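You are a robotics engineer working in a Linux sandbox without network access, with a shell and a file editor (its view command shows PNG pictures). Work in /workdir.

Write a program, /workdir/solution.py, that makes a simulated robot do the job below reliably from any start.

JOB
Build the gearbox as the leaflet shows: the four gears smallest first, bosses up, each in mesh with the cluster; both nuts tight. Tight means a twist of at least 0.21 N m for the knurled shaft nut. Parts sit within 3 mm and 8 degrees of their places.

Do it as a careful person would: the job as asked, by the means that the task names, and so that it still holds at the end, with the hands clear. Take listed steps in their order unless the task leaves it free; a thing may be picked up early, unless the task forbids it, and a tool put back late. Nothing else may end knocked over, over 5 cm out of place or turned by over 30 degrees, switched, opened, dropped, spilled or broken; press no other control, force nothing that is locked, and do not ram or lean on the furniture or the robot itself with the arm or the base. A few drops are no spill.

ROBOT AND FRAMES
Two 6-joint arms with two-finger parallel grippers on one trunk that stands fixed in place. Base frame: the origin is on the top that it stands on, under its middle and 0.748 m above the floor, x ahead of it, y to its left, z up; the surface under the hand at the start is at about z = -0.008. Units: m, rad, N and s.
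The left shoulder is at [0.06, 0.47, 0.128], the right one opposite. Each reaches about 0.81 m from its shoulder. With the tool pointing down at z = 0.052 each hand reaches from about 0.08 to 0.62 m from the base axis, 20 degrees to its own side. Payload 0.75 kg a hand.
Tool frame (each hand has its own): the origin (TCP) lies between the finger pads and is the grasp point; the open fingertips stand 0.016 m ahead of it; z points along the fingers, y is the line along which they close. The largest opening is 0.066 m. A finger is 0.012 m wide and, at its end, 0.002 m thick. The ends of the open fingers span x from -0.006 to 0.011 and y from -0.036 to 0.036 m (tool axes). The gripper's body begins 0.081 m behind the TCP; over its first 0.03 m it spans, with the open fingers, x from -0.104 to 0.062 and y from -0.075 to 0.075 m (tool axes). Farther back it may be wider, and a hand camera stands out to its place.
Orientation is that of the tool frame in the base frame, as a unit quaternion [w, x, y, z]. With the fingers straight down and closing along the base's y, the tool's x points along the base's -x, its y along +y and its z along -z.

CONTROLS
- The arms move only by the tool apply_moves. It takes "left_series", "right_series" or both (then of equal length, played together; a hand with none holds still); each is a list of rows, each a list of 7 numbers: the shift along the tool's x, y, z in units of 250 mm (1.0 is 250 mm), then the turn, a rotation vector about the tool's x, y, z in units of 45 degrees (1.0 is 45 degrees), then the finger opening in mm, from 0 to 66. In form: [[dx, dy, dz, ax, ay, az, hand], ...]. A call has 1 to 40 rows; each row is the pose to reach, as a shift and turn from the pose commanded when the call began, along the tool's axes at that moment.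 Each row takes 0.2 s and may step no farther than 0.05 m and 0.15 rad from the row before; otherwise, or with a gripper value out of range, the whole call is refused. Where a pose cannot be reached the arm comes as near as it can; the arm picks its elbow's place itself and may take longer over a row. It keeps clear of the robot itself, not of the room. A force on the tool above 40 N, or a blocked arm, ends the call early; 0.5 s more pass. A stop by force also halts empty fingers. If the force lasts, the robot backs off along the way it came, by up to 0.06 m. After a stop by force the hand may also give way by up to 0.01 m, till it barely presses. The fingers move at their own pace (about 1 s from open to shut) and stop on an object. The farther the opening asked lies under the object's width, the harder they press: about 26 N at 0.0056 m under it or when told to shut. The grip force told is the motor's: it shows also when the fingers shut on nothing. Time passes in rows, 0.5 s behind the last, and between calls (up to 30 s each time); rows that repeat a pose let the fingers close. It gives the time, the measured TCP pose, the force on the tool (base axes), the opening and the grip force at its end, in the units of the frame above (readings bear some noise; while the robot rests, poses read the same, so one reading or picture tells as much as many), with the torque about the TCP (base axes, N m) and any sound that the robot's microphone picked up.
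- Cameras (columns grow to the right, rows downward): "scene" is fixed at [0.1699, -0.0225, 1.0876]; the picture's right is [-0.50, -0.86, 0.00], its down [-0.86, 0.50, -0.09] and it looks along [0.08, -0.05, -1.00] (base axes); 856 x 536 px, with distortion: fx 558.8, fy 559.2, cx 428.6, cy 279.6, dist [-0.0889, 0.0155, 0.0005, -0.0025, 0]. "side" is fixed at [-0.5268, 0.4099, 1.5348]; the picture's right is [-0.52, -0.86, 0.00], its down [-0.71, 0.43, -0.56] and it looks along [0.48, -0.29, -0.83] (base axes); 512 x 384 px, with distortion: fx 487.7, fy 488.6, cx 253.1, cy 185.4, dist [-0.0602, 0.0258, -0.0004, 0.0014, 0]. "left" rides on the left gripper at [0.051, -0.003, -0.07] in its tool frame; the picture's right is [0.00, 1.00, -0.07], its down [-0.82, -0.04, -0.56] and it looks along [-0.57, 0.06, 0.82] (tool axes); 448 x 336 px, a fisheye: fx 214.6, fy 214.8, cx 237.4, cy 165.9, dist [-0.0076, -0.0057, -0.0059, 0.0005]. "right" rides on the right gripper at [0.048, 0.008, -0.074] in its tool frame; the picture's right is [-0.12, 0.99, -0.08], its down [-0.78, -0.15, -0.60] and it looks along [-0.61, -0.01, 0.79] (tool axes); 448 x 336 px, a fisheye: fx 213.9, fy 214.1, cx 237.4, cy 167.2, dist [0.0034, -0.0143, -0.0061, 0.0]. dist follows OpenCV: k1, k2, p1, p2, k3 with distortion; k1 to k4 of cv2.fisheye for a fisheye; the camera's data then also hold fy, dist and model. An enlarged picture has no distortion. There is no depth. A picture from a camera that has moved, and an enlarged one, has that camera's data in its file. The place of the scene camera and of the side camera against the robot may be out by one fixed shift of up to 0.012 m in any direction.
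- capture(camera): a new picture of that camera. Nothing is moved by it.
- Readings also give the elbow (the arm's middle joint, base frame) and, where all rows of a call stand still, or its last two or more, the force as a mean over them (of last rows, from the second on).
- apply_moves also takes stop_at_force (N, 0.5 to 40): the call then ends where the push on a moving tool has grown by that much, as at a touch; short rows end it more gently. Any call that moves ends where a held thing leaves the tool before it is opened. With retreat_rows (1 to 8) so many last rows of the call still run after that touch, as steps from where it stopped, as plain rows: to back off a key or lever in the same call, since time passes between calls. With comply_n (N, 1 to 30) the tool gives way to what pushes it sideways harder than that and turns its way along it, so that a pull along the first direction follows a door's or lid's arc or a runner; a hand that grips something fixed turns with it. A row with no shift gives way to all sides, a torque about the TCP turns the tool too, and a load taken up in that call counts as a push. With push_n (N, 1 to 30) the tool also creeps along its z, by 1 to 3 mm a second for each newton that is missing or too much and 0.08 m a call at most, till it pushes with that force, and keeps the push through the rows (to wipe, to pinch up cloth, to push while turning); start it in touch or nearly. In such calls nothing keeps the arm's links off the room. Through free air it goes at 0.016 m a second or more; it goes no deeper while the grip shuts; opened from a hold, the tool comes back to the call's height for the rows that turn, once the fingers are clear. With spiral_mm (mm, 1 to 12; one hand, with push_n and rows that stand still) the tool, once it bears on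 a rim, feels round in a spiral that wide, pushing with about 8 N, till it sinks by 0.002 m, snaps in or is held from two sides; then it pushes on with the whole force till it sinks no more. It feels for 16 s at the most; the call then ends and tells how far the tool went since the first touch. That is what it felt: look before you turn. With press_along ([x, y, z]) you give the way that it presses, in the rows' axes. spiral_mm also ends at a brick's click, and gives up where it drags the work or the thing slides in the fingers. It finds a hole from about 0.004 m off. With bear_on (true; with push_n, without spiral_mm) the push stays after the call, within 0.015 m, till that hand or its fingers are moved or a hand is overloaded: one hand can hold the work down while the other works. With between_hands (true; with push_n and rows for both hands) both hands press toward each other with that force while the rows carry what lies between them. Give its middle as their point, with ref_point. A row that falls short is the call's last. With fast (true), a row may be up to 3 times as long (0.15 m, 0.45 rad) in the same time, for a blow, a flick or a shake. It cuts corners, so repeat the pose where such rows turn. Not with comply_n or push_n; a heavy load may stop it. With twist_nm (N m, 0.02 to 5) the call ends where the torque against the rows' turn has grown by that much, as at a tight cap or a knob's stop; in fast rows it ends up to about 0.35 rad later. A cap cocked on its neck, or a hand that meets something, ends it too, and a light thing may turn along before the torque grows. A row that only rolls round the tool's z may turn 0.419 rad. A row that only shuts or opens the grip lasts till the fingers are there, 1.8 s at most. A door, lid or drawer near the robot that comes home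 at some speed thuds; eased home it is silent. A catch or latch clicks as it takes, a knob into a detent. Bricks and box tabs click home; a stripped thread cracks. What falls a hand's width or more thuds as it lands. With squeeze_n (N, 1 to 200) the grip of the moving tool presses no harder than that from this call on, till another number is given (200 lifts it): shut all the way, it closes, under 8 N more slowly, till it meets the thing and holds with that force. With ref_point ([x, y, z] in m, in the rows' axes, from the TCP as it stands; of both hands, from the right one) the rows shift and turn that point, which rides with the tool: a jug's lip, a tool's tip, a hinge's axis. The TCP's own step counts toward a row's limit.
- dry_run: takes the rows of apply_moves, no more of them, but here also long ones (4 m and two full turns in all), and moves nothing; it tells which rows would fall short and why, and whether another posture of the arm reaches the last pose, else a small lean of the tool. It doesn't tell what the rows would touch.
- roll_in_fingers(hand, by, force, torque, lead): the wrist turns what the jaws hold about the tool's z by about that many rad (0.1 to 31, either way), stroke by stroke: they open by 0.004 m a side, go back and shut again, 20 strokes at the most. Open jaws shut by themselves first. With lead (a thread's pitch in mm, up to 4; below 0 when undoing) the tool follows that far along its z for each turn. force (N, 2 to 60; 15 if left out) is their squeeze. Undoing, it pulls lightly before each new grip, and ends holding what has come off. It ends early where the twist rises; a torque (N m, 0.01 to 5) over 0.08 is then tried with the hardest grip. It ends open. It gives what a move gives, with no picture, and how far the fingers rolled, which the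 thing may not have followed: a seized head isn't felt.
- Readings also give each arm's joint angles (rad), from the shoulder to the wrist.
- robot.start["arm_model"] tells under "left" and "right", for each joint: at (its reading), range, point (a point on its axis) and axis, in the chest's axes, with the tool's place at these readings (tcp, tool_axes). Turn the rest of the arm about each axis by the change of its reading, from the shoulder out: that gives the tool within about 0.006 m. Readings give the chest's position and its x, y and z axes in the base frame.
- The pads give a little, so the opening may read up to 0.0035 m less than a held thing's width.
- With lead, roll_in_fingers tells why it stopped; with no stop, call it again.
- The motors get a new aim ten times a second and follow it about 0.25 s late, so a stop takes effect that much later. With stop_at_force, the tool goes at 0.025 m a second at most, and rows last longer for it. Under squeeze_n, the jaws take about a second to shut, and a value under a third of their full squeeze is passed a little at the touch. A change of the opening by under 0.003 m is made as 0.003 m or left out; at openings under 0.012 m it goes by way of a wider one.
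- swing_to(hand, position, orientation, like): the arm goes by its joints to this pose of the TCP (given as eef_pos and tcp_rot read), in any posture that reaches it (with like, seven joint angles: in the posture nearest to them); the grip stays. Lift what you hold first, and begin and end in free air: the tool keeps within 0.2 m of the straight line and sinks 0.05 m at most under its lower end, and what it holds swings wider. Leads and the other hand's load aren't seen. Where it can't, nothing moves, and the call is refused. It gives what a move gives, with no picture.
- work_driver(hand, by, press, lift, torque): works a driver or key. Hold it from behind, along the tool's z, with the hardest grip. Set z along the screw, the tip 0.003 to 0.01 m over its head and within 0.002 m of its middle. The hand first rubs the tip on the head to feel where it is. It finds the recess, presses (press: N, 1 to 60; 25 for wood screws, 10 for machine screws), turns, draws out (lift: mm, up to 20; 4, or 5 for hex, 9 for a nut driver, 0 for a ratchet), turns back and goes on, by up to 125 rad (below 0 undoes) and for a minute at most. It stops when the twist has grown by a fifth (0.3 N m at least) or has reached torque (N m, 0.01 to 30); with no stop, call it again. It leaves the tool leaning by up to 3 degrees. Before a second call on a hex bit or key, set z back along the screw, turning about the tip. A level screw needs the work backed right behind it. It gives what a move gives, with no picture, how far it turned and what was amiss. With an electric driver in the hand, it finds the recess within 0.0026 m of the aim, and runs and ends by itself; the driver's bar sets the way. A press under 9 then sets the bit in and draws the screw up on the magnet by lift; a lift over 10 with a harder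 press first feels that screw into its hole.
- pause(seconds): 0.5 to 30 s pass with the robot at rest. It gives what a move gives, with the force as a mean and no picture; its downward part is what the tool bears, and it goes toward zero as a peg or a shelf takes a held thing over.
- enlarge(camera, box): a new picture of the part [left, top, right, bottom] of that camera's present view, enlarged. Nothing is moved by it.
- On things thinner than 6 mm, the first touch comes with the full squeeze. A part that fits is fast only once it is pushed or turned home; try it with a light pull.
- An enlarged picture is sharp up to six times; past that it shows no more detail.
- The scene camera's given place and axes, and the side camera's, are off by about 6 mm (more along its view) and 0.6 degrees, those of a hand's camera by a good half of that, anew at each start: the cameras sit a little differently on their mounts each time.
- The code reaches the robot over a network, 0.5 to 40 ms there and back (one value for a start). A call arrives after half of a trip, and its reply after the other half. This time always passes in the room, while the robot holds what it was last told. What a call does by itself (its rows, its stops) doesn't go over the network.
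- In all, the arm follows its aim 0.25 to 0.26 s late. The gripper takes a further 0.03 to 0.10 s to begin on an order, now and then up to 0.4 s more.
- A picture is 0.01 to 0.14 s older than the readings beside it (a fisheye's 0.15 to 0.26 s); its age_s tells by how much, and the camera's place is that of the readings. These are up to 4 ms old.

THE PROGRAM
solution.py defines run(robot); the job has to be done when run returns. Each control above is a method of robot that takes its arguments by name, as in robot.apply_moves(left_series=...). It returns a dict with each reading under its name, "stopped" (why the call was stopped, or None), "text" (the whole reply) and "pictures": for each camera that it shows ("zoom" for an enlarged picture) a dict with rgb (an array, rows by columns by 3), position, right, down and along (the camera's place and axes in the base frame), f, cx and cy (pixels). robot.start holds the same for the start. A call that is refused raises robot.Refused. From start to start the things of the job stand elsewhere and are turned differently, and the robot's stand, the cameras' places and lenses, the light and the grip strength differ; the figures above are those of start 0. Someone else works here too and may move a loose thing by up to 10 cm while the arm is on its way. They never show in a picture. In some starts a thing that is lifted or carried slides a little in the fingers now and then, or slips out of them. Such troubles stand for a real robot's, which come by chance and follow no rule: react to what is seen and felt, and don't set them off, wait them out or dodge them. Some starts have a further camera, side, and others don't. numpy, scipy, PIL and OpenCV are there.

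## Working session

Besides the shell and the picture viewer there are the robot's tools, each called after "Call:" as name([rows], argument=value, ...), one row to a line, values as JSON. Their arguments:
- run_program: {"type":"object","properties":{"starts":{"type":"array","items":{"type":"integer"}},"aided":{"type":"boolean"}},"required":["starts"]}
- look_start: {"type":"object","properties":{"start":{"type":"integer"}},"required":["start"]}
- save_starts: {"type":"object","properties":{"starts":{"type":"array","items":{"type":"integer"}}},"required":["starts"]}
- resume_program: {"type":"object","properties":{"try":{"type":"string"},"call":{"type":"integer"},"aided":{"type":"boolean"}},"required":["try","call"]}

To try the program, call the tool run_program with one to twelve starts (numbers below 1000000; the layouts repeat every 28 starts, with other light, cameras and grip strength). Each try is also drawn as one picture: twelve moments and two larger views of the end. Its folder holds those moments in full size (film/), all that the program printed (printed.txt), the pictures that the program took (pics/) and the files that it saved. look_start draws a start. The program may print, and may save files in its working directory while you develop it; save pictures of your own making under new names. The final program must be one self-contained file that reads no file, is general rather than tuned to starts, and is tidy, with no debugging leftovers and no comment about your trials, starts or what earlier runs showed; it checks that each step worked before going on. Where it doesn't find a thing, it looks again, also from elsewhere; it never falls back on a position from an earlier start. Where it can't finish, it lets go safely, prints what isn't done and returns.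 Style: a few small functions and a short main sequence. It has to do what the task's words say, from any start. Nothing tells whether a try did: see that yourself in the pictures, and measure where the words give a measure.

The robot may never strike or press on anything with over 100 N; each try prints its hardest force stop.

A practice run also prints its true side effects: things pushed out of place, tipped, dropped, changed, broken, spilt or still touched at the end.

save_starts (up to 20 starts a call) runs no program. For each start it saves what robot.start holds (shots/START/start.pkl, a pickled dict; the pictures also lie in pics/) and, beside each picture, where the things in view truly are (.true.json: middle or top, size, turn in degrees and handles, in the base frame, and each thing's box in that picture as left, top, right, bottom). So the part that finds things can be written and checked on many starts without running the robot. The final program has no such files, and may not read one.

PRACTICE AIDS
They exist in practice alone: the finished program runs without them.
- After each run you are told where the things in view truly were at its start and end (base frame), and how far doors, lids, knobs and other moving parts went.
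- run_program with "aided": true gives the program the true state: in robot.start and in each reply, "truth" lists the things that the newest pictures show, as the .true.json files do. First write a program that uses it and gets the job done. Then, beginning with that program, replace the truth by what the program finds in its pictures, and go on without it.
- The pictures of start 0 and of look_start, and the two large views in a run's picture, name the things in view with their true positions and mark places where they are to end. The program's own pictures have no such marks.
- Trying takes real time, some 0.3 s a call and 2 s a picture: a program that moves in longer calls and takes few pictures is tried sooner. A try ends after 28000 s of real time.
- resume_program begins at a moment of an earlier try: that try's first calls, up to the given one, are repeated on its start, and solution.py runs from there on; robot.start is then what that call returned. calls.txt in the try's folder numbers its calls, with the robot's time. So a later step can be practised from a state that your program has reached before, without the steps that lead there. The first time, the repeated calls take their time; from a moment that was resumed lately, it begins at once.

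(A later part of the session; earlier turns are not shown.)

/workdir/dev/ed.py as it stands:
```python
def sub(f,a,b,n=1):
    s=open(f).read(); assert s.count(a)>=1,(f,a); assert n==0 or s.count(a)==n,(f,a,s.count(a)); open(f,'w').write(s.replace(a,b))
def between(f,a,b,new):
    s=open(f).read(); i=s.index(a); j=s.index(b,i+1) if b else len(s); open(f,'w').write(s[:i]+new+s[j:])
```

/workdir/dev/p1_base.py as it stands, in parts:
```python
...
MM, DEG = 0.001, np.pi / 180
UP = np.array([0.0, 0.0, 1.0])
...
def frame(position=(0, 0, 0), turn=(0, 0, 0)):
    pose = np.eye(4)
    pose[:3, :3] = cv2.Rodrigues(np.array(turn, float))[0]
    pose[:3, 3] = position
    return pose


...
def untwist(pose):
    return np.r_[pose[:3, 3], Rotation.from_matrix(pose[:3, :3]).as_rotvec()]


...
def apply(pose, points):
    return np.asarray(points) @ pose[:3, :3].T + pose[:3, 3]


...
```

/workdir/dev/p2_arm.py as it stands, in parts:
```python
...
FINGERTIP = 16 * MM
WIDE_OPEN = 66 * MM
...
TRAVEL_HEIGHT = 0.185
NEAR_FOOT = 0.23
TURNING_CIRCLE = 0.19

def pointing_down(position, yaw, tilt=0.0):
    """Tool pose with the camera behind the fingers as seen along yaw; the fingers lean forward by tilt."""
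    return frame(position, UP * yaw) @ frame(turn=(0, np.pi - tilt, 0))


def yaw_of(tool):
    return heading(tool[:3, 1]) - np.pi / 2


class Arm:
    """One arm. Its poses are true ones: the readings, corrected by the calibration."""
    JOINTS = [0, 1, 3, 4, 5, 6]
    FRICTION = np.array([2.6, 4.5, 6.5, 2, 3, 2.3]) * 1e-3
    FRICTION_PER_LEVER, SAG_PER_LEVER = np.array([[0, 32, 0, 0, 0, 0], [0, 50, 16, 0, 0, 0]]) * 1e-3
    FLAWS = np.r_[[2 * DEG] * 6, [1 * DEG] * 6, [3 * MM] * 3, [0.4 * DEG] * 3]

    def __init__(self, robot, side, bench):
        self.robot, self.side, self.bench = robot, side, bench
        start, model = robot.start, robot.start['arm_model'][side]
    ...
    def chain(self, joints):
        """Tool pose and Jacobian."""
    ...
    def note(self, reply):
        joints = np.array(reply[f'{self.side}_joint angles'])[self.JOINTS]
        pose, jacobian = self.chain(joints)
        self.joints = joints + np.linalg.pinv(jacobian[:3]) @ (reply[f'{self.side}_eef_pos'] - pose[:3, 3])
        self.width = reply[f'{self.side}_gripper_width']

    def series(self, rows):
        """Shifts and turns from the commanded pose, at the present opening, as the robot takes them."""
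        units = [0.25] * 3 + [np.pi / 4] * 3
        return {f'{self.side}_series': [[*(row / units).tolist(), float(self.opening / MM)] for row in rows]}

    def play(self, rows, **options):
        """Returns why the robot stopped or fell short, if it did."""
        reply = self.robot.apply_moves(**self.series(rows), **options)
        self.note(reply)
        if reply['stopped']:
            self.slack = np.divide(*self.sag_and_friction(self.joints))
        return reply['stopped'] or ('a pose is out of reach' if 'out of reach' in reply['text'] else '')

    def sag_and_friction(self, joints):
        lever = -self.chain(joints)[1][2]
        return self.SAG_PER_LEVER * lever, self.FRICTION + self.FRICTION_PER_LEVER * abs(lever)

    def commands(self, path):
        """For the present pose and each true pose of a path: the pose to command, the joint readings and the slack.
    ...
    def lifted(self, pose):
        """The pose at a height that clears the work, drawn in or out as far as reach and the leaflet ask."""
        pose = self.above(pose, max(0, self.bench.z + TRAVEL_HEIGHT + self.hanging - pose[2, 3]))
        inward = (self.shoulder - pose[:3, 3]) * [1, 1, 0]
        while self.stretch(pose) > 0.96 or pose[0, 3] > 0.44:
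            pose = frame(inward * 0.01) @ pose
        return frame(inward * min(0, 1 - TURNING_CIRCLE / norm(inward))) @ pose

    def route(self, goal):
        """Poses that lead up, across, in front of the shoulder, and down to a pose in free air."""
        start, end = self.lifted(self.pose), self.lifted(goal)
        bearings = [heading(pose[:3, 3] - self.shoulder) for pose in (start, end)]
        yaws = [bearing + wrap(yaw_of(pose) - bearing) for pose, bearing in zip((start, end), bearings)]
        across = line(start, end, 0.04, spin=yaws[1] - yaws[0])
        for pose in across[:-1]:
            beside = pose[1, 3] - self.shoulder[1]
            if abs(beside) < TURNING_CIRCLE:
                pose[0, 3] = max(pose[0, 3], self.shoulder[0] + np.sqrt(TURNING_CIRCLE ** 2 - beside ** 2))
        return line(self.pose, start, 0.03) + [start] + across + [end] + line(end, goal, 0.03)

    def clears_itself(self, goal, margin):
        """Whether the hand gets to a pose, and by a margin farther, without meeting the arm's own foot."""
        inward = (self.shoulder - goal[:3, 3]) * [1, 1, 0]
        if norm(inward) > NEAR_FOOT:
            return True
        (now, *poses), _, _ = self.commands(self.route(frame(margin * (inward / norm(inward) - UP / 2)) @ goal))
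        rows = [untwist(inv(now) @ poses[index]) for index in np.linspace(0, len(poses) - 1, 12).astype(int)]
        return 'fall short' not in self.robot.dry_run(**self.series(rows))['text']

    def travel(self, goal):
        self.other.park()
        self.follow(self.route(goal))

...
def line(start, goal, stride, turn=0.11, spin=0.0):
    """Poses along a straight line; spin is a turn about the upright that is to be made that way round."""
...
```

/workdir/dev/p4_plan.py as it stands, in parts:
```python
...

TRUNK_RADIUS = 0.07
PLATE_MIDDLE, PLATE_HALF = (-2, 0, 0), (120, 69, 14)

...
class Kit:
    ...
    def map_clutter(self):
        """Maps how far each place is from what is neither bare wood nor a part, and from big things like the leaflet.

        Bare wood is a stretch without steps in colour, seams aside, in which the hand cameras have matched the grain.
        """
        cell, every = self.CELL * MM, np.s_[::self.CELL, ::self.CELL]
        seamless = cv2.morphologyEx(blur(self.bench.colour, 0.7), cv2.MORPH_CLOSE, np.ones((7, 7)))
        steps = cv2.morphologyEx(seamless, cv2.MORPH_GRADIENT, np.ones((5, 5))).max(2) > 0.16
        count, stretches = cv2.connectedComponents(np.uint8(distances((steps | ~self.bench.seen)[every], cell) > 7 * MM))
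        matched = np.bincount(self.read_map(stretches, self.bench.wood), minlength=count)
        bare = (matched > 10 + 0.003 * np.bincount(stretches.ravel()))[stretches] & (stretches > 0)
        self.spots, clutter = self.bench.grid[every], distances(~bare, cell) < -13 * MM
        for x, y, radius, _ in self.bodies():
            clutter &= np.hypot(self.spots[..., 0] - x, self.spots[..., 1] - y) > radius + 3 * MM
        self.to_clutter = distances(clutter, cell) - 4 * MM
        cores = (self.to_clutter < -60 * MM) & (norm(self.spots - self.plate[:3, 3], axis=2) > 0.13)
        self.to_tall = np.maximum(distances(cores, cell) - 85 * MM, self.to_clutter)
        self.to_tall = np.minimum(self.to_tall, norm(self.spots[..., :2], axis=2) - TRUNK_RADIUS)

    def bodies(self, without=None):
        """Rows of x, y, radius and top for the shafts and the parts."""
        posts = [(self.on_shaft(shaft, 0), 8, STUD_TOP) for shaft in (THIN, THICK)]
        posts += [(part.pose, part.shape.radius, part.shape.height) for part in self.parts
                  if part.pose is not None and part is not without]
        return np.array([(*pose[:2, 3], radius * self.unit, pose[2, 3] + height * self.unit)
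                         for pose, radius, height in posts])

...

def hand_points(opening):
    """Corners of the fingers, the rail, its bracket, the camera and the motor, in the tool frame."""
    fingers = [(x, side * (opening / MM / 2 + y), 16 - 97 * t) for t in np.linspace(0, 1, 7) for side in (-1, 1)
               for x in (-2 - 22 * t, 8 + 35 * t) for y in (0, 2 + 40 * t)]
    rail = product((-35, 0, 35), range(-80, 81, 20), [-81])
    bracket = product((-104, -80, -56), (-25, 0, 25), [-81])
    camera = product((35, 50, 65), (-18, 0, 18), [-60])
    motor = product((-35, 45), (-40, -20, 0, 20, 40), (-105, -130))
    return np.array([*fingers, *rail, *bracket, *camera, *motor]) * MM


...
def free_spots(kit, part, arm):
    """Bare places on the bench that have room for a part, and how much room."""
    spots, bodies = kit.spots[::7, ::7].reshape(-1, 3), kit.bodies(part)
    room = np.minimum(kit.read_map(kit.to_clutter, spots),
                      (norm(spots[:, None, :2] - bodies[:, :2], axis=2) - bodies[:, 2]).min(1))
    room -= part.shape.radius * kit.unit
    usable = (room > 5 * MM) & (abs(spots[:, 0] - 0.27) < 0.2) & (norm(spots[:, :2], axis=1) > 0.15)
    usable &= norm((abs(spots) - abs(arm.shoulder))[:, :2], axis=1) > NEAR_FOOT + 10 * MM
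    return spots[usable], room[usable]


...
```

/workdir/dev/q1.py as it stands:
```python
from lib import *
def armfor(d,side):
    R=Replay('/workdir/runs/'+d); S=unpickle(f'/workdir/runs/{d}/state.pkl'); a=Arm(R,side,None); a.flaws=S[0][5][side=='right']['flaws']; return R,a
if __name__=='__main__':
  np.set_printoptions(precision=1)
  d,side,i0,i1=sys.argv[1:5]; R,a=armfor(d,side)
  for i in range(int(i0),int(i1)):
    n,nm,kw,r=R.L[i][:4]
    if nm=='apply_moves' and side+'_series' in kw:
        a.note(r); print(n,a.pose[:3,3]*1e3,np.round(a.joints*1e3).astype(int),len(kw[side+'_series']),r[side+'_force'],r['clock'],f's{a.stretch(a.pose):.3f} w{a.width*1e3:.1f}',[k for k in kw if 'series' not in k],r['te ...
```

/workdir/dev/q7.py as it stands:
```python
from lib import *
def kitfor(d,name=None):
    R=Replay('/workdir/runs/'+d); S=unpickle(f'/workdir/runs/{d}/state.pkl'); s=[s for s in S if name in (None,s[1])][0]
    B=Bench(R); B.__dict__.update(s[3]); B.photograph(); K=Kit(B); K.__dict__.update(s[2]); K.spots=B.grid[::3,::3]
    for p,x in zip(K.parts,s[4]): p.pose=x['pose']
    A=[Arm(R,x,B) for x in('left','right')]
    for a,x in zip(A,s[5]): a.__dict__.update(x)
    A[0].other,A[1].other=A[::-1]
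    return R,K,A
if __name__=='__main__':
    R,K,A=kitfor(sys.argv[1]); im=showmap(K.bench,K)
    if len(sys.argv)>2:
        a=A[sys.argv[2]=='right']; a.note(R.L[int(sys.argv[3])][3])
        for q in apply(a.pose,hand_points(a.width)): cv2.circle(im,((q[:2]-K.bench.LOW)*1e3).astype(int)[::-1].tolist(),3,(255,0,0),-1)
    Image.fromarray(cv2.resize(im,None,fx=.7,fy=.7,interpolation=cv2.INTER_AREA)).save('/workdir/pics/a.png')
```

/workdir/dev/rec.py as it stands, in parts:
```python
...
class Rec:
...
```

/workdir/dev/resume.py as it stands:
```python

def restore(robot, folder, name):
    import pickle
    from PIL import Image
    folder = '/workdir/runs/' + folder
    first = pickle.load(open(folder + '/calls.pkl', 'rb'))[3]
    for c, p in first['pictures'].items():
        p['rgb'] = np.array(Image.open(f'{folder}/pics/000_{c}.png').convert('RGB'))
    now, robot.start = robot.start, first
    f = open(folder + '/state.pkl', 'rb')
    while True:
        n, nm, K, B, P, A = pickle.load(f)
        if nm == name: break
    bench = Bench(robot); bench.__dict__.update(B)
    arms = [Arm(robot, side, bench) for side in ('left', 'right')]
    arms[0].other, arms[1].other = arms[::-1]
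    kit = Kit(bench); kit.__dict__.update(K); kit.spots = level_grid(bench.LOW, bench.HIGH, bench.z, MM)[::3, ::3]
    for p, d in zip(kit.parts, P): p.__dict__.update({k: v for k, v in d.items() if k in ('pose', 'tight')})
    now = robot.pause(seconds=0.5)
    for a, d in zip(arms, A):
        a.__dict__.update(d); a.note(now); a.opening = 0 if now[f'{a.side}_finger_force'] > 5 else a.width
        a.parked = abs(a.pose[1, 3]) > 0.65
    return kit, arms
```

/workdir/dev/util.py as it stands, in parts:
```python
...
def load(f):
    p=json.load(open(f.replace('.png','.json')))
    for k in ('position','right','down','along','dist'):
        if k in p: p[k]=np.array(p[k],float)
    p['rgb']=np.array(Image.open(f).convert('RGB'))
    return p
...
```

View /workdir/runs/025_start48/film.png

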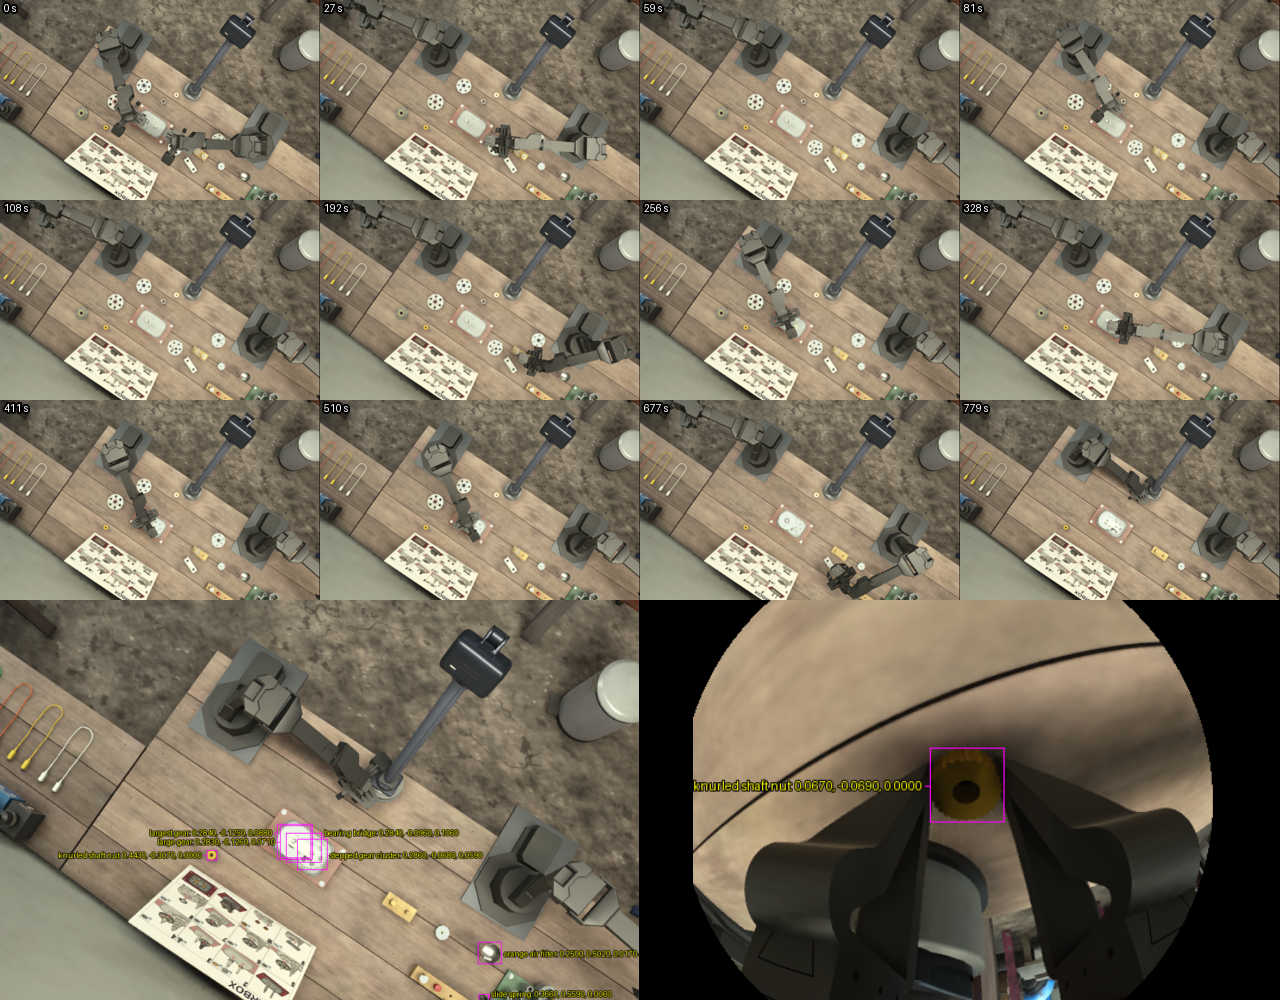

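```bash
cd /workdir/dev; cat > q15.py <<'E'
from q1 import *
for d,L in (('025_start39',[(415,'right'),(426,'left'),(430,'right'),(431,'right'),(435,'left'),(439,'right'),(448,'left'),(449,'left'),(425,'left'),(447,'left')]),('025_start48',[(403,'right'),(406,'right')])):
    for n,side in L:
        R,a=armfor(d,side); a.note(R.L[n][3]); P=a.chain(a.joints)[0]
        q=apply(inv(P),[[0,0,z] for z in (P[2,3]+.06,P[2,3]+.081,P[2,3]+.11,P[2,3]+.15)])*1e3
        h=hand_points(a.width); w=apply(P,h); i=norm(w[:,:2],axis=1).argmin()
        print(d,n,side,P[:3,3]*1e3,f'yaw {yaw_of(P)/DEG:.0f} w {a.width*1e3:.0f}','pole in tool',q[1],q[2],'nearest',h[i]*1e3,f'{norm(w[i,:2])*1e3:.0f} z {w[i,2]*1e3:.0f}')
E
python q15.py; python - <<'E'
import json,glob,numpy as np
for s in range(28):
    T=json.load(open(f'/workdir/shots/{s}/pics/000_scene.true.json')) if glob.glob(f'/workdir/shots/{s}/pics/000_scene.true.json') else None
    if T is None: print(glob.glob(f'/workdir/shots/{s}/*')+glob.glob(f'/workdir/shots/{s}/pics/*')); break
    T=T if isinstance(T,list) else T.get('things',T)
    for t in T:
        m=t.get('middle') or t.get('top')
        if np.hypot(*m[:2])<.16: print(s,t['name'],np.round(m,3),round(np.hypot(*m[:2]),3))
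E
```

```text
025_start39 415 right [92.2  6.4 37.9] yaw -199 w 41 pole in tool [-71.08  39.21 -92.26] [ -66.43   40.24 -120.87] nearest [-80.  25. -81.] 15 z 106
025_start39 426 left [84.   8.6 30.4] yaw -206 w 40 pole in tool [-54.06  44.37 -93.81] [ -48.15   44.49 -122.2 ] nearest [ -35.   40. -130.] 12 z 151
025_start39 430 right [95.4  1.4 81.4] yaw -199 w 66 pole in tool [-75.88  35.22 -93.09] [ -71.19   36.44 -121.69] nearest [-80.  25. -81.] 10 z 149
025_start39 431 right [91.   6.2 77. ] yaw -229 w 66 pole in tool [-24.25  76.31 -92.03] [ -13.93   77.72 -119.1 ] nearest [-24.    74.85 -81.  ] 4 z 148
025_start39 435 left [ 87.8   3.7 157.5] yaw -160 w 66 pole in tool [-65.66 -24.37 -96.84] [ -59.88  -23.46 -125.25] nearest [-80. -25. -81.] 11 z 220
025_start39 439 right [ 93.6   2.5 102.9] yaw -168 w 66 pole in tool [-94.87 -15.19 -78.08] [ -95.87  -14.64 -107.06] nearest [-104.  -25.  -81.] 13 z 187
025_start39 448 left [87.5  7.  27.2] yaw -221 w 40 pole in tool [-59.3   61.34 -83.59] [ -58.37   61.04 -112.57] nearest [-35.  60. -81.] 24 z 106
025_start39 449 left [ 85.3   7.1 181.3] yaw -192 w 66 pole in tool [-64.8   25.82 -94.98] [ -59.14   26.4  -123.42] nearest [-56.  25. -81.] 11 z 250
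025_start39 425 left [84.   8.6 30.4] yaw -206 w 40 pole in tool [-54.06  44.37 -93.81] [ -48.15   44.49 -122.2 ] nearest [ -35.   40. -130.] 12 z 151
025_start39 447 left [86.9  6.5 32.5] yaw -221 w 40 pole in tool [-59.13  60.64 -83.56] [ -58.19   60.35 -112.54] nearest [-35.  60. -81.] 24 z 112
025_start48 403 right [ 74.3 -69.8  14.7] yaw -179 w 40 pole in tool [-68.85 -68.3  -86.88] [ -67.48  -67.24 -115.83] nearest [-35. -60. -81.] 35 z 92
025_start48 406 right [ 74.2 -70.4  12.3] yaw -194 w 40 pole in tool [-84.9  -48.38 -86.46] [ -83.37  -47.87 -115.41] nearest [-80. -25. -81.] 24 z 89Traceback (most recent call last):
  File "<stdin>", line 8, in <module>
TypeError: 'NoneType' object is not subscriptable
```

```bash
cd /workdir/dev; grep -ho "row [0-9]*: [^;]*;" ../runs/*/log.txt | sed 's/row [0-9]*: //' | sort | uniq -c; cat ed.py; cat build.sh; sed -n 1,253p p1_base.py
```

```text
      9 joint 5 at its end (1 is at the shoulder);
    535 joint 6 at its end (1 is at the shoulder);
      2 the arm is stretched;
   4380 the arm would meet the robot's body;
def sub(f,a,b,n=1):
    s=open(f).read(); assert s.count(a)>=1,(f,a); assert n==0 or s.count(a)==n,(f,a,s.count(a)); open(f,'w').write(s.replace(a,b))
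def between(f,a,b,new):
    s=open(f).read(); i=s.index(a); j=s.index(b,i+1) if b else len(s); open(f,'w').write(s[:i]+new+s[j:])
#!/bin/bash
# build.sh [final]
cd /workdir/dev
if [ "$1" = final ]; then cat p1_base.py p2_arm.py p3_sight.py p4_plan.py p5_job.py | grep -v '#D$' > ../solution.py
else cat p1_base.py p2_arm.py p3_sight.py p4_plan.py p5_job.py $1 rec.py > ../solution.py; fi
python -m py_compile ../solution.py && wc -l ../solution.py
"""Builds the gearbox of the leaflet with two soft arms.

The scene camera maps the bench. Each hand camera finds its own place against the wood grain of that map, which
calibrates the arms, and measures every part before it is gripped, in the fingers, and after it is let go.
Poses are 4 x 4 matrices in the base frame; lengths are in metres unless a table says millimetres.
"""
from contextlib import suppress
from copy import copy
from dataclasses import dataclass, replace
from itertools import product

import cv2
import numpy as np
from numpy.linalg import inv, norm
from scipy.spatial.transform import Rotation

MM, DEG = 0.001, np.pi / 180
UP = np.array([0.0, 0.0, 1.0])


class Setback(Exception):
    """A step did not work."""


# ---------------------------------------------------------------- geometry

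def frame(position=(0, 0, 0), turn=(0, 0, 0)):
    pose = np.eye(4)
    pose[:3, :3] = cv2.Rodrigues(np.array(turn, float))[0]
    pose[:3, 3] = position
    return pose


def twist(vector):
    return frame(vector[:3], vector[3:6])


def untwist(pose):
    return np.r_[pose[:3, 3], Rotation.from_matrix(pose[:3, :3]).as_rotvec()]


def from_axes(position, axes):
    return frame(position, Rotation.from_matrix(np.transpose(axes)).as_rotvec())


def apply(pose, points):
    return np.asarray(points) @ pose[:3, :3].T + pose[:3, 3]


def raised(pose, height):
    return frame(UP * height) @ pose


def gap(start, goal):
    """Shift and turn from one pose to another, in base axes."""
    return np.r_[goal[:3, 3] - start[:3, 3], untwist(goal @ inv(start))[3:]]


def heading(vector):
    return np.arctan2(vector[1], vector[0])


def level_way(angle):
    return np.array([np.cos(angle), np.sin(angle), 0])


def wrap(angle, period=2 * np.pi):
    return (angle + period / 2) % period - period / 2


def slopes(function, x, step=1e-6):
    """Value and numerical Jacobian."""
    value = function(x)
    return value, np.stack([(function(x + step * unit) - value) / step for unit in np.eye(len(x))], -1)


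def robust_fit(errors, spread, scales, x=None):
    """Minimises errors(x), rows of errors in sigmas, ignoring far-out rows; x is expected within spread of zero."""
    x = np.zeros(len(spread)) if x is None else x
    prior = np.asarray(spread) ** -2.0
    for scale in scales:
        error, jacobian = slopes(errors, x)
        weight = 1 / (1 + (error ** 2).sum(1) / scale ** 2)
        rows = (jacobian * weight[:, None, None]).reshape(-1, len(x))
        information = rows.T @ rows + np.diag(prior)
        x = x - np.linalg.solve(information, rows.T @ (error * weight[:, None]).ravel() + prior * x)
    return x


# ---------------------------------------------------------------- cameras and the map of the bench

def sample(image, pixels):
    pixels = np.clip(pixels, -1e4, 1e4).astype(np.float32)
    return cv2.remap(image, pixels[..., 0], pixels[..., 1], cv2.INTER_LINEAR, borderMode=cv2.BORDER_REPLICATE)


def blur(image, sigma):
    return cv2.GaussianBlur(image, (0, 0), sigma)


def level_grid(low, high, z, pitch):
    x, y = np.meshgrid(np.arange(low[0], high[0], pitch), np.arange(low[1], high[1], pitch), indexing='ij')
    return np.stack([x, y, np.full_like(x, z)], -1)


class View:
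    """A picture with its camera: a fisheye's, or an enlarged one, which has no distortion."""

    def __init__(self, picture):
        self.colour = picture['rgb'].astype(np.float32)
        self.focal = np.array([picture['f'], picture.get('fy', picture['f'])])
        self.centre = np.array([picture['cx'], picture['cy']])
        self.lens = np.r_[picture['dist'][::-1], 1] if picture.get('model') == 'fisheye' else None
        self.pose = from_axes(picture['position'], [picture[axis] for axis in ('right', 'down', 'along')])

    @property
    def size(self):
        return np.array(self.colour.shape[1::-1])

    def project(self, points):
        local = apply(inv(self.pose), points)
        flat = local[..., :2] / np.maximum(local[..., 2:], 1e-6)
        if self.lens is not None:
            tangent = norm(flat, axis=-1, keepdims=True) + 1e-12
            angle = np.arctan(tangent)
            flat = flat / tangent * angle * np.polyval(self.lens, angle ** 2)
        return flat * self.focal + self.centre

    def margin(self, pixels):
        return np.minimum(pixels, self.size - 1 - pixels).min(-1)

    def flatten(self, grid):
        """Logarithmic colours at a grid of points, and which of the points are in the picture."""
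        pixels = self.project(grid)
        colour = sample(self.colour, pixels)
        return np.log(colour + 12), (self.margin(pixels) > 0) & colour.any(-1)


def stitch(tiles):
    """One view out of three by three enlargements."""
    whole, total = copy(tiles[4]), 0
    whole.centre = whole.centre + whole.size
    for tile in tiles:
        zoom = whole.focal / tile.focal
        weight = np.minimum(tile.margin(np.indices(tile.size).T), 40).astype(np.float32)[..., None]
        placing = np.c_[np.diag(zoom), whole.centre - zoom * tile.centre]
        total = total + cv2.warpAffine(np.dstack([tile.colour * weight, weight]), placing, 3 * whole.size)
    whole.colour = total[..., :3] / np.maximum(total[..., 3:], 1e-6)
    return whole


def grain(grey):
    return np.tanh((blur(grey, 1) - blur(grey, 4)) / 0.05)


def meet_level(origin, rays, z):
    return origin + rays * ((z - origin[2]) / rays[..., 2])[..., None]


@dataclass
class Matches:
    """Patches of the bench: rays in a hand camera, places on the map, and weights across and along the grain."""
    rays: np.ndarray
    places: np.ndarray
    weights: np.ndarray

    def errors(self, camera, remap=lambda places: places):
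        places = remap(self.places)
        seen = meet_level(camera[:3, 3], self.rays @ camera[:3, :3].T, places[:, 2])
        return np.einsum('nij,nj->ni', self.weights, (seen - places)[:, :2])

    def agreeing(self, camera):
        good = norm(self.errors(camera), axis=1) < 3
        return Matches(self.rays[good], self.places[good], self.weights[good])


def match_patch(area, patch):
    """Shift of a patch from the middle of an area, in cells, and its weight; None without a clear match."""
    score = cv2.matchTemplate(area, patch, cv2.TM_CCOEFF_NORMED).astype(float)
    i, j = np.unravel_index(score.argmax(), score.shape)
    if score[i, j] < 0.6 or min(i, j) == 0 or max(i, j) == len(score) - 1:
        return None
    s = score[i - 1:i + 2, j - 1:j + 2]
    skew = (s[0, 2] + s[2, 0] - s[0, 0] - s[2, 2]) / 4
    bend, axes = np.linalg.eigh([[2 * s[1, 1] - s[0, 1] - s[2, 1], skew], [skew, 2 * s[1, 1] - s[1, 0] - s[1, 2]]])
    bend = np.maximum(bend, 1e-4)
    fine = axes @ np.clip(axes.T @ [s[2, 1] - s[0, 1], s[1, 2] - s[1, 0]] / (2 * bend), -1, 1)
    sigma = np.sqrt((1.01 - s[1, 1]) / (30 * bend) + 0.2 ** 2)
    return fine + [i, j] - len(score) // 2, axes.T / sigma[:, None]


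class Bench:
    """The bench top as the scene camera shows it, on a map with cells of a millimetre."""
    LOW, HIGH, PATCH = (-0.12, -0.8), (0.72, 0.7), 22

    def __init__(self, robot):
        self.robot, self.z, self.correction = robot, 0.0, np.eye(4)

    def photograph(self):
        size = np.array(self.robot.start['pictures']['scene']['rgb'].shape[1::-1])
        corners = [size * 5 // 16 * step for step in product(range(3), repeat=2)]
        boxes = [np.r_[corner, corner + size * 3 // 8].tolist() for corner in corners]
        self.view = stitch([View(self.robot.enlarge(camera='scene', box=box)['pictures']['zoom']) for box in boxes])
        self.draw(self.correction)

    def draw(self, correction):
        self.view.pose = self.view.pose @ correction
        self.grid = level_grid(self.LOW, self.HIGH, self.z, MM)
        self.colour, self.seen = self.view.flatten(self.grid)
        grey = self.colour.mean(2)
        self.grain = {cell: grain(blur(grey, 0.5 * cell)[::cell, ::cell]) for cell in (1, 2, 3)}

    def correct(self, correction, z):
        self.correction, self.z = self.correction @ correction, z
        self.draw(correction)

    def remapped(self, places, correction, z):
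        """Where places of the map would lie with a corrected scene camera and bench height."""
        better = self.view.pose @ correction
        return meet_level(better[:3, 3], apply(inv(self.view.pose), places) @ better[:3, :3].T, z)

    def match(self, view, cell, reach):
        n, eye = self.PATCH, view.pose[:3, 3]
        span = 1.8 * (eye[2] - self.z)
        first = np.maximum((eye[:2] - span - self.LOW) / (cell * MM), 0).astype(int)
        window = tuple(slice(i, i + int(2 * span / (cell * MM))) for i in first)
        grid, area = self.grid[::cell, ::cell][window], np.pad(self.grain[cell][window], reach)
        colour, seen = view.flatten(grid)
        picture, usable = grain(colour.mean(2)), seen & self.seen[::cell, ::cell][window]
        found = []
        for i, j in product(*(range(0, size - n, n * 2 // 3) for size in usable.shape)):
            if usable[i:i + n, j:j + n].all():
                hit = match_patch(area[i:i + n + 2 * reach, j:j + n + 2 * reach], picture[i:i + n, j:j + n])
                if hit:
                    middle = (grid[i, j] + grid[i + n - 1, j + n - 1]) / 2
                    found.append((middle, middle + np.r_[hit[0] * cell * MM, 0], hit[1] / (cell * MM)))
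        if len(found) < 5:
            return None
        middles, places, weights = map(np.array, zip(*found))
        return Matches(apply(inv(view.pose), middles), places, weights)

    def locate(self, view, rounds):
        """Corrects a hand view's pose against the map. Returns the agreeing patches, or None if too few agree."""
        guess, spread = view.pose, np.r_[[0.3 * MM] * 3, [0.1 * DEG] * 3] * np.prod(rounds[0])
        for cell, reach in rounds:
            matches = self.match(view, cell, reach)
            if not matches:
                return None
            change = robust_fit(lambda x: matches.errors(guess @ twist(x)), spread,
                                (4 * reach, 2 * reach, reach, 3, 2, 2), untwist(inv(guess) @ view.pose))
            view.pose = guess @ twist(change)
        good = matches.agreeing(view.pose)
        return good if len(good.rays) > max(25, 0.55 * len(matches.rays)) else None
```

```bash
cd /workdir/dev; grep -c "joint [56] at its end" ../runs/*/log.txt | grep -v ":0"; cp -r . /tmp/dev_backup_025 2>/dev/null; mkdir -p v3; cp p[1-5]_*.py v3/; python - <<'E'
from ed import *
s=open('p4_plan.py').read()
i=s.index('def hand_points'); j=s.index('@dataclass\nclass Grip')
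hp=s[i:j]; open('p4_plan.py','w').write(s[:i]+s[j:])
sub('p2_arm.py','class Arm:\n', hp+'''def off_the_trunk(pose):
    """The pose, moved ahead as far as the hand needs to pass the trunk."""
    while norm(apply(pose, hand_points(WIDE_OPEN))[:, :2], axis=1).min() < TRUNK_RADIUS + 10 * MM:
        pose = frame((5 * MM, 0, 0)) @ pose
    return pose


class Arm:
''')
sub('p2_arm.py','NEAR_FOOT = 0.23\n','TRUNK_RADIUS = 35 * MM\nNEAR_FOOT, NEAR_TRUNK = 0.23, 0.15\n')
sub('p2_arm.py','return frame(inward * min(0, 1 - TURNING_CIRCLE / norm(inward))) @ pose','return off_the_trunk(frame(inward * min(0, 1 - TURNING_CIRCLE / norm(inward))) @ pose)')
sub('p2_arm.py','''"""Poses that lead up, across, in front of the shoulder, and down to a pose in free air."""''','''"""Poses that lead up, across, in front of the shoulder and the trunk, and down to a pose in free air."""''')
sub('p2_arm.py','return line(self.pose, start, 0.03) + [start] + across + [end] + line(end, goal, 0.03)','return [*line(self.pose, start, 0.03), start, *map(off_the_trunk, across), end, *line(end, goal, 0.03)]')
between('p2_arm.py','    def clears_itself','        rows = [untwist(inv(now)','''    def to_own_body(self, pose):
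        """The level direction to the arm's own foot or to the trunk; zero where neither is near."""
        for post, near in ((self.shoulder, NEAR_FOOT), (0, NEAR_TRUNK)):
            way = (post - pose[:3, 3]) * [1, 1, 0]
            if norm(way) < near:
                return way / norm(way)
        return np.zeros(3)

    def clears_itself(self, goal, margin):
        """Whether the hand gets to a pose, and by a margin farther, without meeting the robot's own body."""
        inward = self.to_own_body(goal)
        if not inward.any():
            return True
        (now, *poses), _, _ = self.commands(self.route(frame(margin * (inward - UP / 2)) @ goal))
''')
sub('p2_arm.py','''            self.slack = np.divide(*self.sag_and_friction(self.joints))
        return''','''            self.slack = np.divide(*self.sag_and_friction(self.joints))
        if "the robot's body" in reply['text']:
            away = -15 * MM * self.to_own_body(self.pose) @ self.pose[:3, :3]
            self.note(self.robot.apply_moves(**self.series([np.r_[away, 0, 0, 0]] * 2)))
        return''')
sub('p4_plan.py','TRUNK_RADIUS = 0.07\n','')
sub('p4_plan.py','''        self.to_tall = np.minimum(self.to_tall, norm(self.spots[..., :2], axis=2) - TRUNK_RADIUS)
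''','')
sub('p4_plan.py','"""Rows of x, y, radius and top for the shafts and the parts."""','"""Rows of x, y, radius and top for the shafts, the parts and the trunk."""')
sub('p4_plan.py','''                         for pose, radius, height in posts])''','''                         for pose, radius, height in posts] + [(0, 0, TRUNK_RADIUS, 1)])''')
sub('p4_plan.py','(norm(spots[:, :2], axis=1) > 0.15)','(norm(spots[:, :2], axis=1) > NEAR_TRUNK + 10 * MM)')
E
cat q13.py; python undef.py | grep -v "unused local"; ./build.sh
```

```text
../runs/018_start63/log.txt:1
../runs/021_start60/log.txt:44
../runs/021_start75/log.txt:126
../runs/021_start77/log.txt:104
../runs/023_start34/log.txt:45
../runs/023_start37/log.txt:79
../runs/023_start49/log.txt:87
../runs/023_start50/log.txt:50
../runs/024_start42/log.txt:8
from q7 import *
Arm.clears_itself=lambda *a:True
np.set_printoptions(precision=0)
ims=[]
for d in sys.argv[1:]:
    R,K,A=kitfor(d); K.map_clutter(); ims.append(cv2.resize(showmap(K.bench,K),None,fx=.6,fy=.6,interpolation=cv2.INTER_AREA)[40:420,60:840])
    for p in K.parts:
        if p.pose is not None: plan(K,A,p)
        p.pose=K.on_shaft(p.shaft,p.seat)
mont(ims,2,'/workdir/pics/a.png')
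unused globals {'run'}
1521 ../solution.py
```

```bash
cd /workdir/dev; python q13.py 025_start39 025_start48
```

```text
plan bronze washer 12 (2 10) left [   0.    0. -121.  -73.] None
plan spacer collar 10 (0 10) right [ 0.  0. 30. 72.] None
plan gear cluster 2 (0 2) left [  0.   0. -88. -73.] None
plan smallest gear 23 (1 22) left [  0.   0. -61.  60.] None
plan small gear 0 (0 0) right [ 0.  0. 82. 72.] None
plan large gear 0 (0 0) right [ 0.  0. 29. 72.] None
plan largest gear 0 (0 0) right [ 0.  0. 54. 72.] None
plan black shim 6 (1 5) left [  0.   0. -50. -75.] None
plan bridge 35 (27 8) left [ 20.   0. 216. 264.] None
plan first nut 55 (55 0) right [  0.   0. 146.  72.] None
plan second nut 0 (0 0) left [  0.   0. -40. -73.] None
plan bronze washer 21 (10 11) left [ 20.   0. -75. -67.] None
plan spacer collar 10 (3 7) right [10.  0. 77. 57.] None
plan gear cluster 21 (10 10) left [ 30.   0. -55. -67.] None
plan smallest gear 10 (3 7) right [10.  0.  1. 57.] None
plan small gear 26 (0 0) left [  0.   0. -63. -77.] [153.  61.]
plan large gear 0 (0 0) right [ 0.  0. 73. 57.] None
plan largest gear 0 (0 0) right [ 0.  0. 29. 57.] None
plan black shim 26 (1 0) left [  0.   0. -81. -75.] [174.  40.]
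plan bridge 25 (13 12) left [ 30.   0. 247. 269.] None
plan first nut 42 (42 0) right [  0.   0. 178.  57.] None
plan second nut 9 (9 0) right [  0.   0. -37.  61.] None
```

View /workdir/pics/a.png

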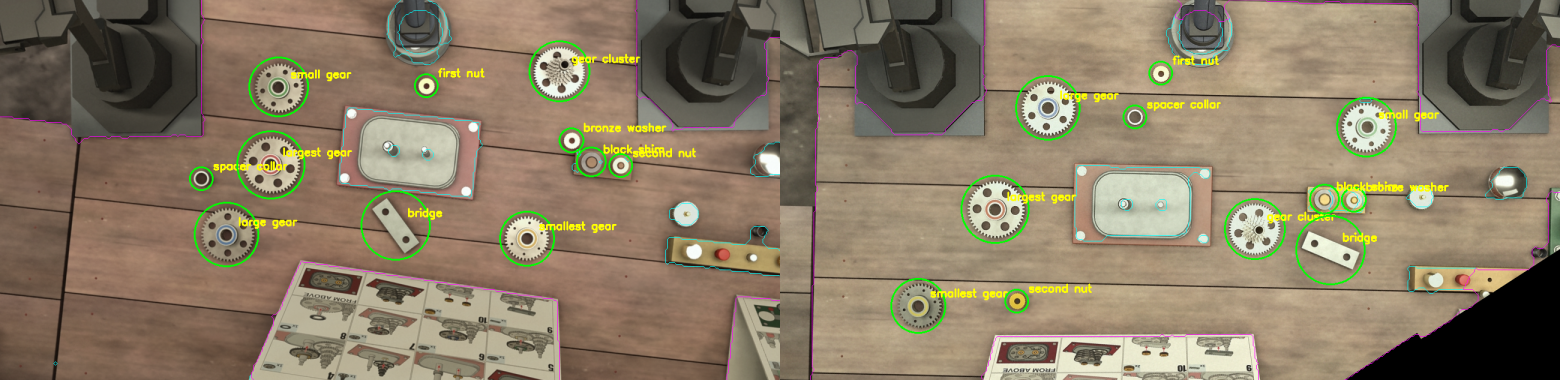

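```bash
cd /workdir/dev; grep "=====" ../runs/025_start39/log.txt | tail -2; cat > exp6.py <<'E'


def run(robot):
    import pickle
    robot = Rec(robot); kit, arms = restore(robot, '025_start39', 'first nut'); left, right = arms
    out = {}
    for arm in arms:
        mid = -90 * arm.outward
        arm.travel(pointing_down((0.22, 0.0, 0.22), mid * DEG))
        here = next(iter(arm.commands([])))[0]
        for z, roll, tilt, opening in product((-3, 45, 165), range(-150, 151, 15), (0, -20, 20), (40, 66)):
            if opening == 66 and (z != 45 or tilt) or arm is left and (tilt or z > 0): continue
            def pose(x, z):
                return pointing_down([x * MM, 0, z * MM], (mid + roll) * DEG, tilt * DEG) @ frame((0, 0, -FINGERTIP))
            poses = [pose(220, 180), pose(220, z), pose(10, z)]
            rows = [[*(untwist(inv(here) @ p) / ([.25] * 3 + [np.pi / 4] * 3)).tolist(), float(opening)] for p in poses]
            try: reply = robot._r.dry_run(**{arm.side + '_series': rows})['text']
            except robot.Refused as e: reply = 'REFUSED ' + str(e)
            out[arm.side, z, opening, tilt, mid + roll] = reply
    pickle.dump(out, open('dry.pkl', 'wb'))
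E
./build.sh "resume.py exp6.py"
```

```text
[385] ===== bridge 631.2
[408] ===== first nut 663.9
1564 ../solution.py
```

Call:
resume_program(try="025_start39", call=408)

```text
start 39: the program ran to its end; ended at 684 s after 235 calls; force stops 0; side effects: none; picture: runs/026_start39/film.png
truly, at the start (base frame, m): bronze washer middle [0.226, 0.327, 0.03], turned -97.0 degrees; spacer collar middle [0.239, -0.361, 0.001], turned -67.0 degrees; black shim middle [0.22, 0.28, 0.03], turned -97.0 degrees; stepped gear cluster middle [0.069, 0.233, 0.035], turned -173.0 degrees; smallest gear middle [0.344, 0.176, 0.003], turned -10.0 degrees; small gear middle [0.09, -0.232, 0.003], turned -81.0 degrees; large gear middle [0.333, -0.32, 0.003], turned -121.0 degrees; largest gear middle [0.218, -0.246, 0.003], turned -102.0 degrees; bearing bridge middle [0.321, -0.041, 0.0], turned 36.0 degrees; knurled shaft nut middle [0.091, 0.013, 0.001], turned -4.0 degrees; knurled shaft nut middle [0.183, 0.252, 0.001], turned 126.0 degrees; leaflet middle [0.509, -0.002, 0.131], turned -99.0 degrees; throttle slide middle [0.366, 0.437, 0.034], turned -72.0 degrees; knurled tower cap middle [0.306, 0.438, 0.01], turned -58.0 degrees; red choke plunger middle [0.371, 0.487, 0.03], turned -97.0 degrees; silver pilot jet middle [0.377, 0.537, 0.026], turned -97.0 degrees
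truly, at the end (base frame, m): bronze washer middle [0.203, 0.013, 0.016], turned -97.0 degrees; spacer collar middle [0.197, -0.045, 0.022], turned -32.0 degrees; black shim middle [0.197, -0.044, 0.098], turned -93.0 degrees; stepped gear cluster middle [0.204, 0.013, 0.059], turned -153.0 degrees; smallest gear middle [0.197, -0.044, 0.037], turned 112.0 degrees; small gear middle [0.197, -0.044, 0.054], turned -87.0 degrees; large gear middle [0.197, -0.044, 0.071], turned -71.0 degrees; largest gear middle [0.197, -0.044, 0.088], turned -86.0 degrees; bearing bridge middle [0.2, -0.016, 0.105], turned 83.0 degrees; knurled shaft nut middle [0.091, 0.013, 0.001], turned -4.0 degrees; knurled shaft nut middle [0.183, 0.252, 0.001], turned 126.0 degrees; leaflet middle [0.509, -0.002, 0.131], turned -99.0 degrees; orange air filter middle [0.218, 0.577, 0.018], turned -53.0 degrees; brass main jet middle [0.383, 0.588, 0.024], turned -97.0 degrees; slide spring middle [0.335, 0.561, 0.007], turned -102.0 degrees; silver pilot jet middle [0.377, 0.537, 0.026], turned -97.0 degrees
```

```bash
cd /workdir/dev; cat > q16.py <<'E'
from lib import *
import re
O=pickle.load(open('../runs/026_start39/dry.pkl','rb'))
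print(list(O.values())[3][:500])
T={}
for k,t in O.items():
    m=re.search(r'row 3[^\n]*?short by ([0-9.]+) m and ([0-9.]+)',t); other=bool(re.search(r'row [12]\b',t))
    r=10+float(m.group(1))*1e3 if m else np.nan
    H=apply(pointing_down([0,0,0],k[4]*DEG,k[3]*DEG)@frame((0,0,-FINGERTIP)),hand_points(k[2]*MM))
    d=norm(H[:,:2]+[r*MM,0],axis=1).min()*1e3
    T.setdefault(k[:4],[]).append((k[4],r,d,other))
for k,v in T.items():
    print(k); print('  yaw',*[f'{x[0]:5.0f}' for x in v]); print('  r  ',*[f'{x[1]:4.0f}'+'*'[:x[3]].ljust(1) for x in v]); print('  d  ',*[f'{x[2]:5.0f}' for x in v])
E
python q16.py
```

```text
left hand would fall short: row 3 (row 3: the arm would meet the robot's body; short by 0.111 m and 0.0 rad; no clear posture reaches the last pose from here)
('left', -3, 40, 0)
  yaw  -240  -225  -210  -195  -180  -165  -150  -135  -120  -105   -90   -75   -60   -45   -30   -15     0    15    30    45    60
  r    111   102    86   121   124   121    86   102   112   114   109   114   111    99    84    91    91    87    84   101   109 
  d      26    38    19    14    20    14    19    38    27    31    29    31    26    28    25    24    26    20    25    30    24
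('right', -3, 40, 0)
  yaw   -60   -45   -30   -15     0    15    30    45    60    75    90   105   120   135   150   165   180   195   210   225   240
  r    111   102    86    89    93    92    86   102   112   115   111   115   114   103    87   121   125   121    87   103   112 
  d      26    31    27    22    28    25    27    31    27    32    31    32    29    39    19    14    21    14    19    39    27
('right', -3, 40, -20)
  yaw   -60   -45   -30   -15     0    15    30    45    60    75    90   105   120   135   150   165   180   195   210   225   240
  r     95    84    69    56    47    59   nan*  nan*  nan*  nan*  nan*  nan*  128   127   114   180   189   182   115   128   126 
  d      45    48    30    19    12    22   nan   nan   nan   nan   nan   nan    31    26    23    48    58    50    24    27    29
('right', -3, 40, 20)
  yaw   -60   -45   -30   -15     0    15    30    45    60    75    90   105   120   135   150   165   180   195   210   225   240
  r    129   129   117   119   129   126   117   129   128   118   111   107    98    80    67    71    69    69   nan*  nan*  nan*
  d      32    28    21    25    37    30    21    28    31    34    31    36    50    33    11     8     4     7   nan   nan   nan
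('right', 45, 40, 0)
  yaw   -60   -45   -30   -15     0    15    30    45    60    75    90   105   120   135   150   165   180   195   210   225   240
  r     89    84    75    65    69    67    75    85    90    93    91    93    90    77    66   105   110   105    67    79    89 
  d      10    17    20     3     4     1    20    17    10    15    11    15    10    20     8     3     6     3     9    21    10
('right', 45, 66, 0)
  yaw   -60   -45   -30   -15     0    15    30    45    60    75    90   105   120   135   150   165   180   195   210   225   240
  r     89    84    75    65    69    67    75    85    90    93    91    93    90    77    66   105   110   105    67    79    89 
  d       3    23    20     3     4     1    20    23     4    15    11    15    10    20     8     3     6     3     9    21    10
('right', 45, 40, -20)
  yaw   -60   -45   -30   -15     0    15    30    45    60    75    90   105   120   135   150   165   180   195   210   225   240
  r     85    82    69    61    48    57   nan*  nan*  nan*  nan*  nan*  nan*  105   103    91   147   163   150    92   102   105 
  d      37    46    30    24    13    20   nan   nan   nan   nan   nan   nan    17    10     7    17    32    20     7    10    17
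('right', 45, 40, 20)
  yaw   -60   -45   -30   -15     0    15    30    45    60    75    90   105   120   135   150   165   180   195   210   225   240
  r    105   102    92    90   109   102    92   106   105    94    91    90    85    77    67    57    52    57   nan*  nan*  nan*
  d      17    10     7     5    17     9     7    10    17    14    11    25    43    31    11    14    10    14   nan   nan   nan
('right', 165, 40, 0)
  yaw   -60   -45   -30   -15     0    15    30    45    60    75    90   105   120   135   150   165   180   195   210   225   240
  r     42    21   nan    24    29    26   nan    26    41    43    44    45    39    19    28    63    68    65    19    23    40 
  d       2     5   nan    13     6    12   nan     2     1    11     4     2    10     7     6    10    12    11    11     4    10
('right', 165, 40, -20)
  yaw   -60   -45   -30   -15     0    15    30    45    60    75    90   105   120   135   150   165   180   195   210   225   240
  r     30   nan   nan   nan   nan   nan   nan*  nan*  nan*  nan*  nan*  nan*   61    56    43   111   122   110    45    58    60 
  d       8   nan   nan   nan   nan   nan   nan   nan   nan   nan   nan   nan     8     6     2     4     9     4     3     8     8
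('right', 165, 40, 20)
  yaw   -60   -45   -30   -15     0    15    30    45    60    75    90   105   120   135   150   165   180   195   210   225   240
  r     60    54    38    49    67    60    41    56    59    48    38    32    21   nan   nan   nan   nan    14   nan*  nan*  nan*
  d       9     4     1     8     1     3     2     3    10     6     2     9     9   nan   nan   nan   nan     7   nan   nan   nan
```

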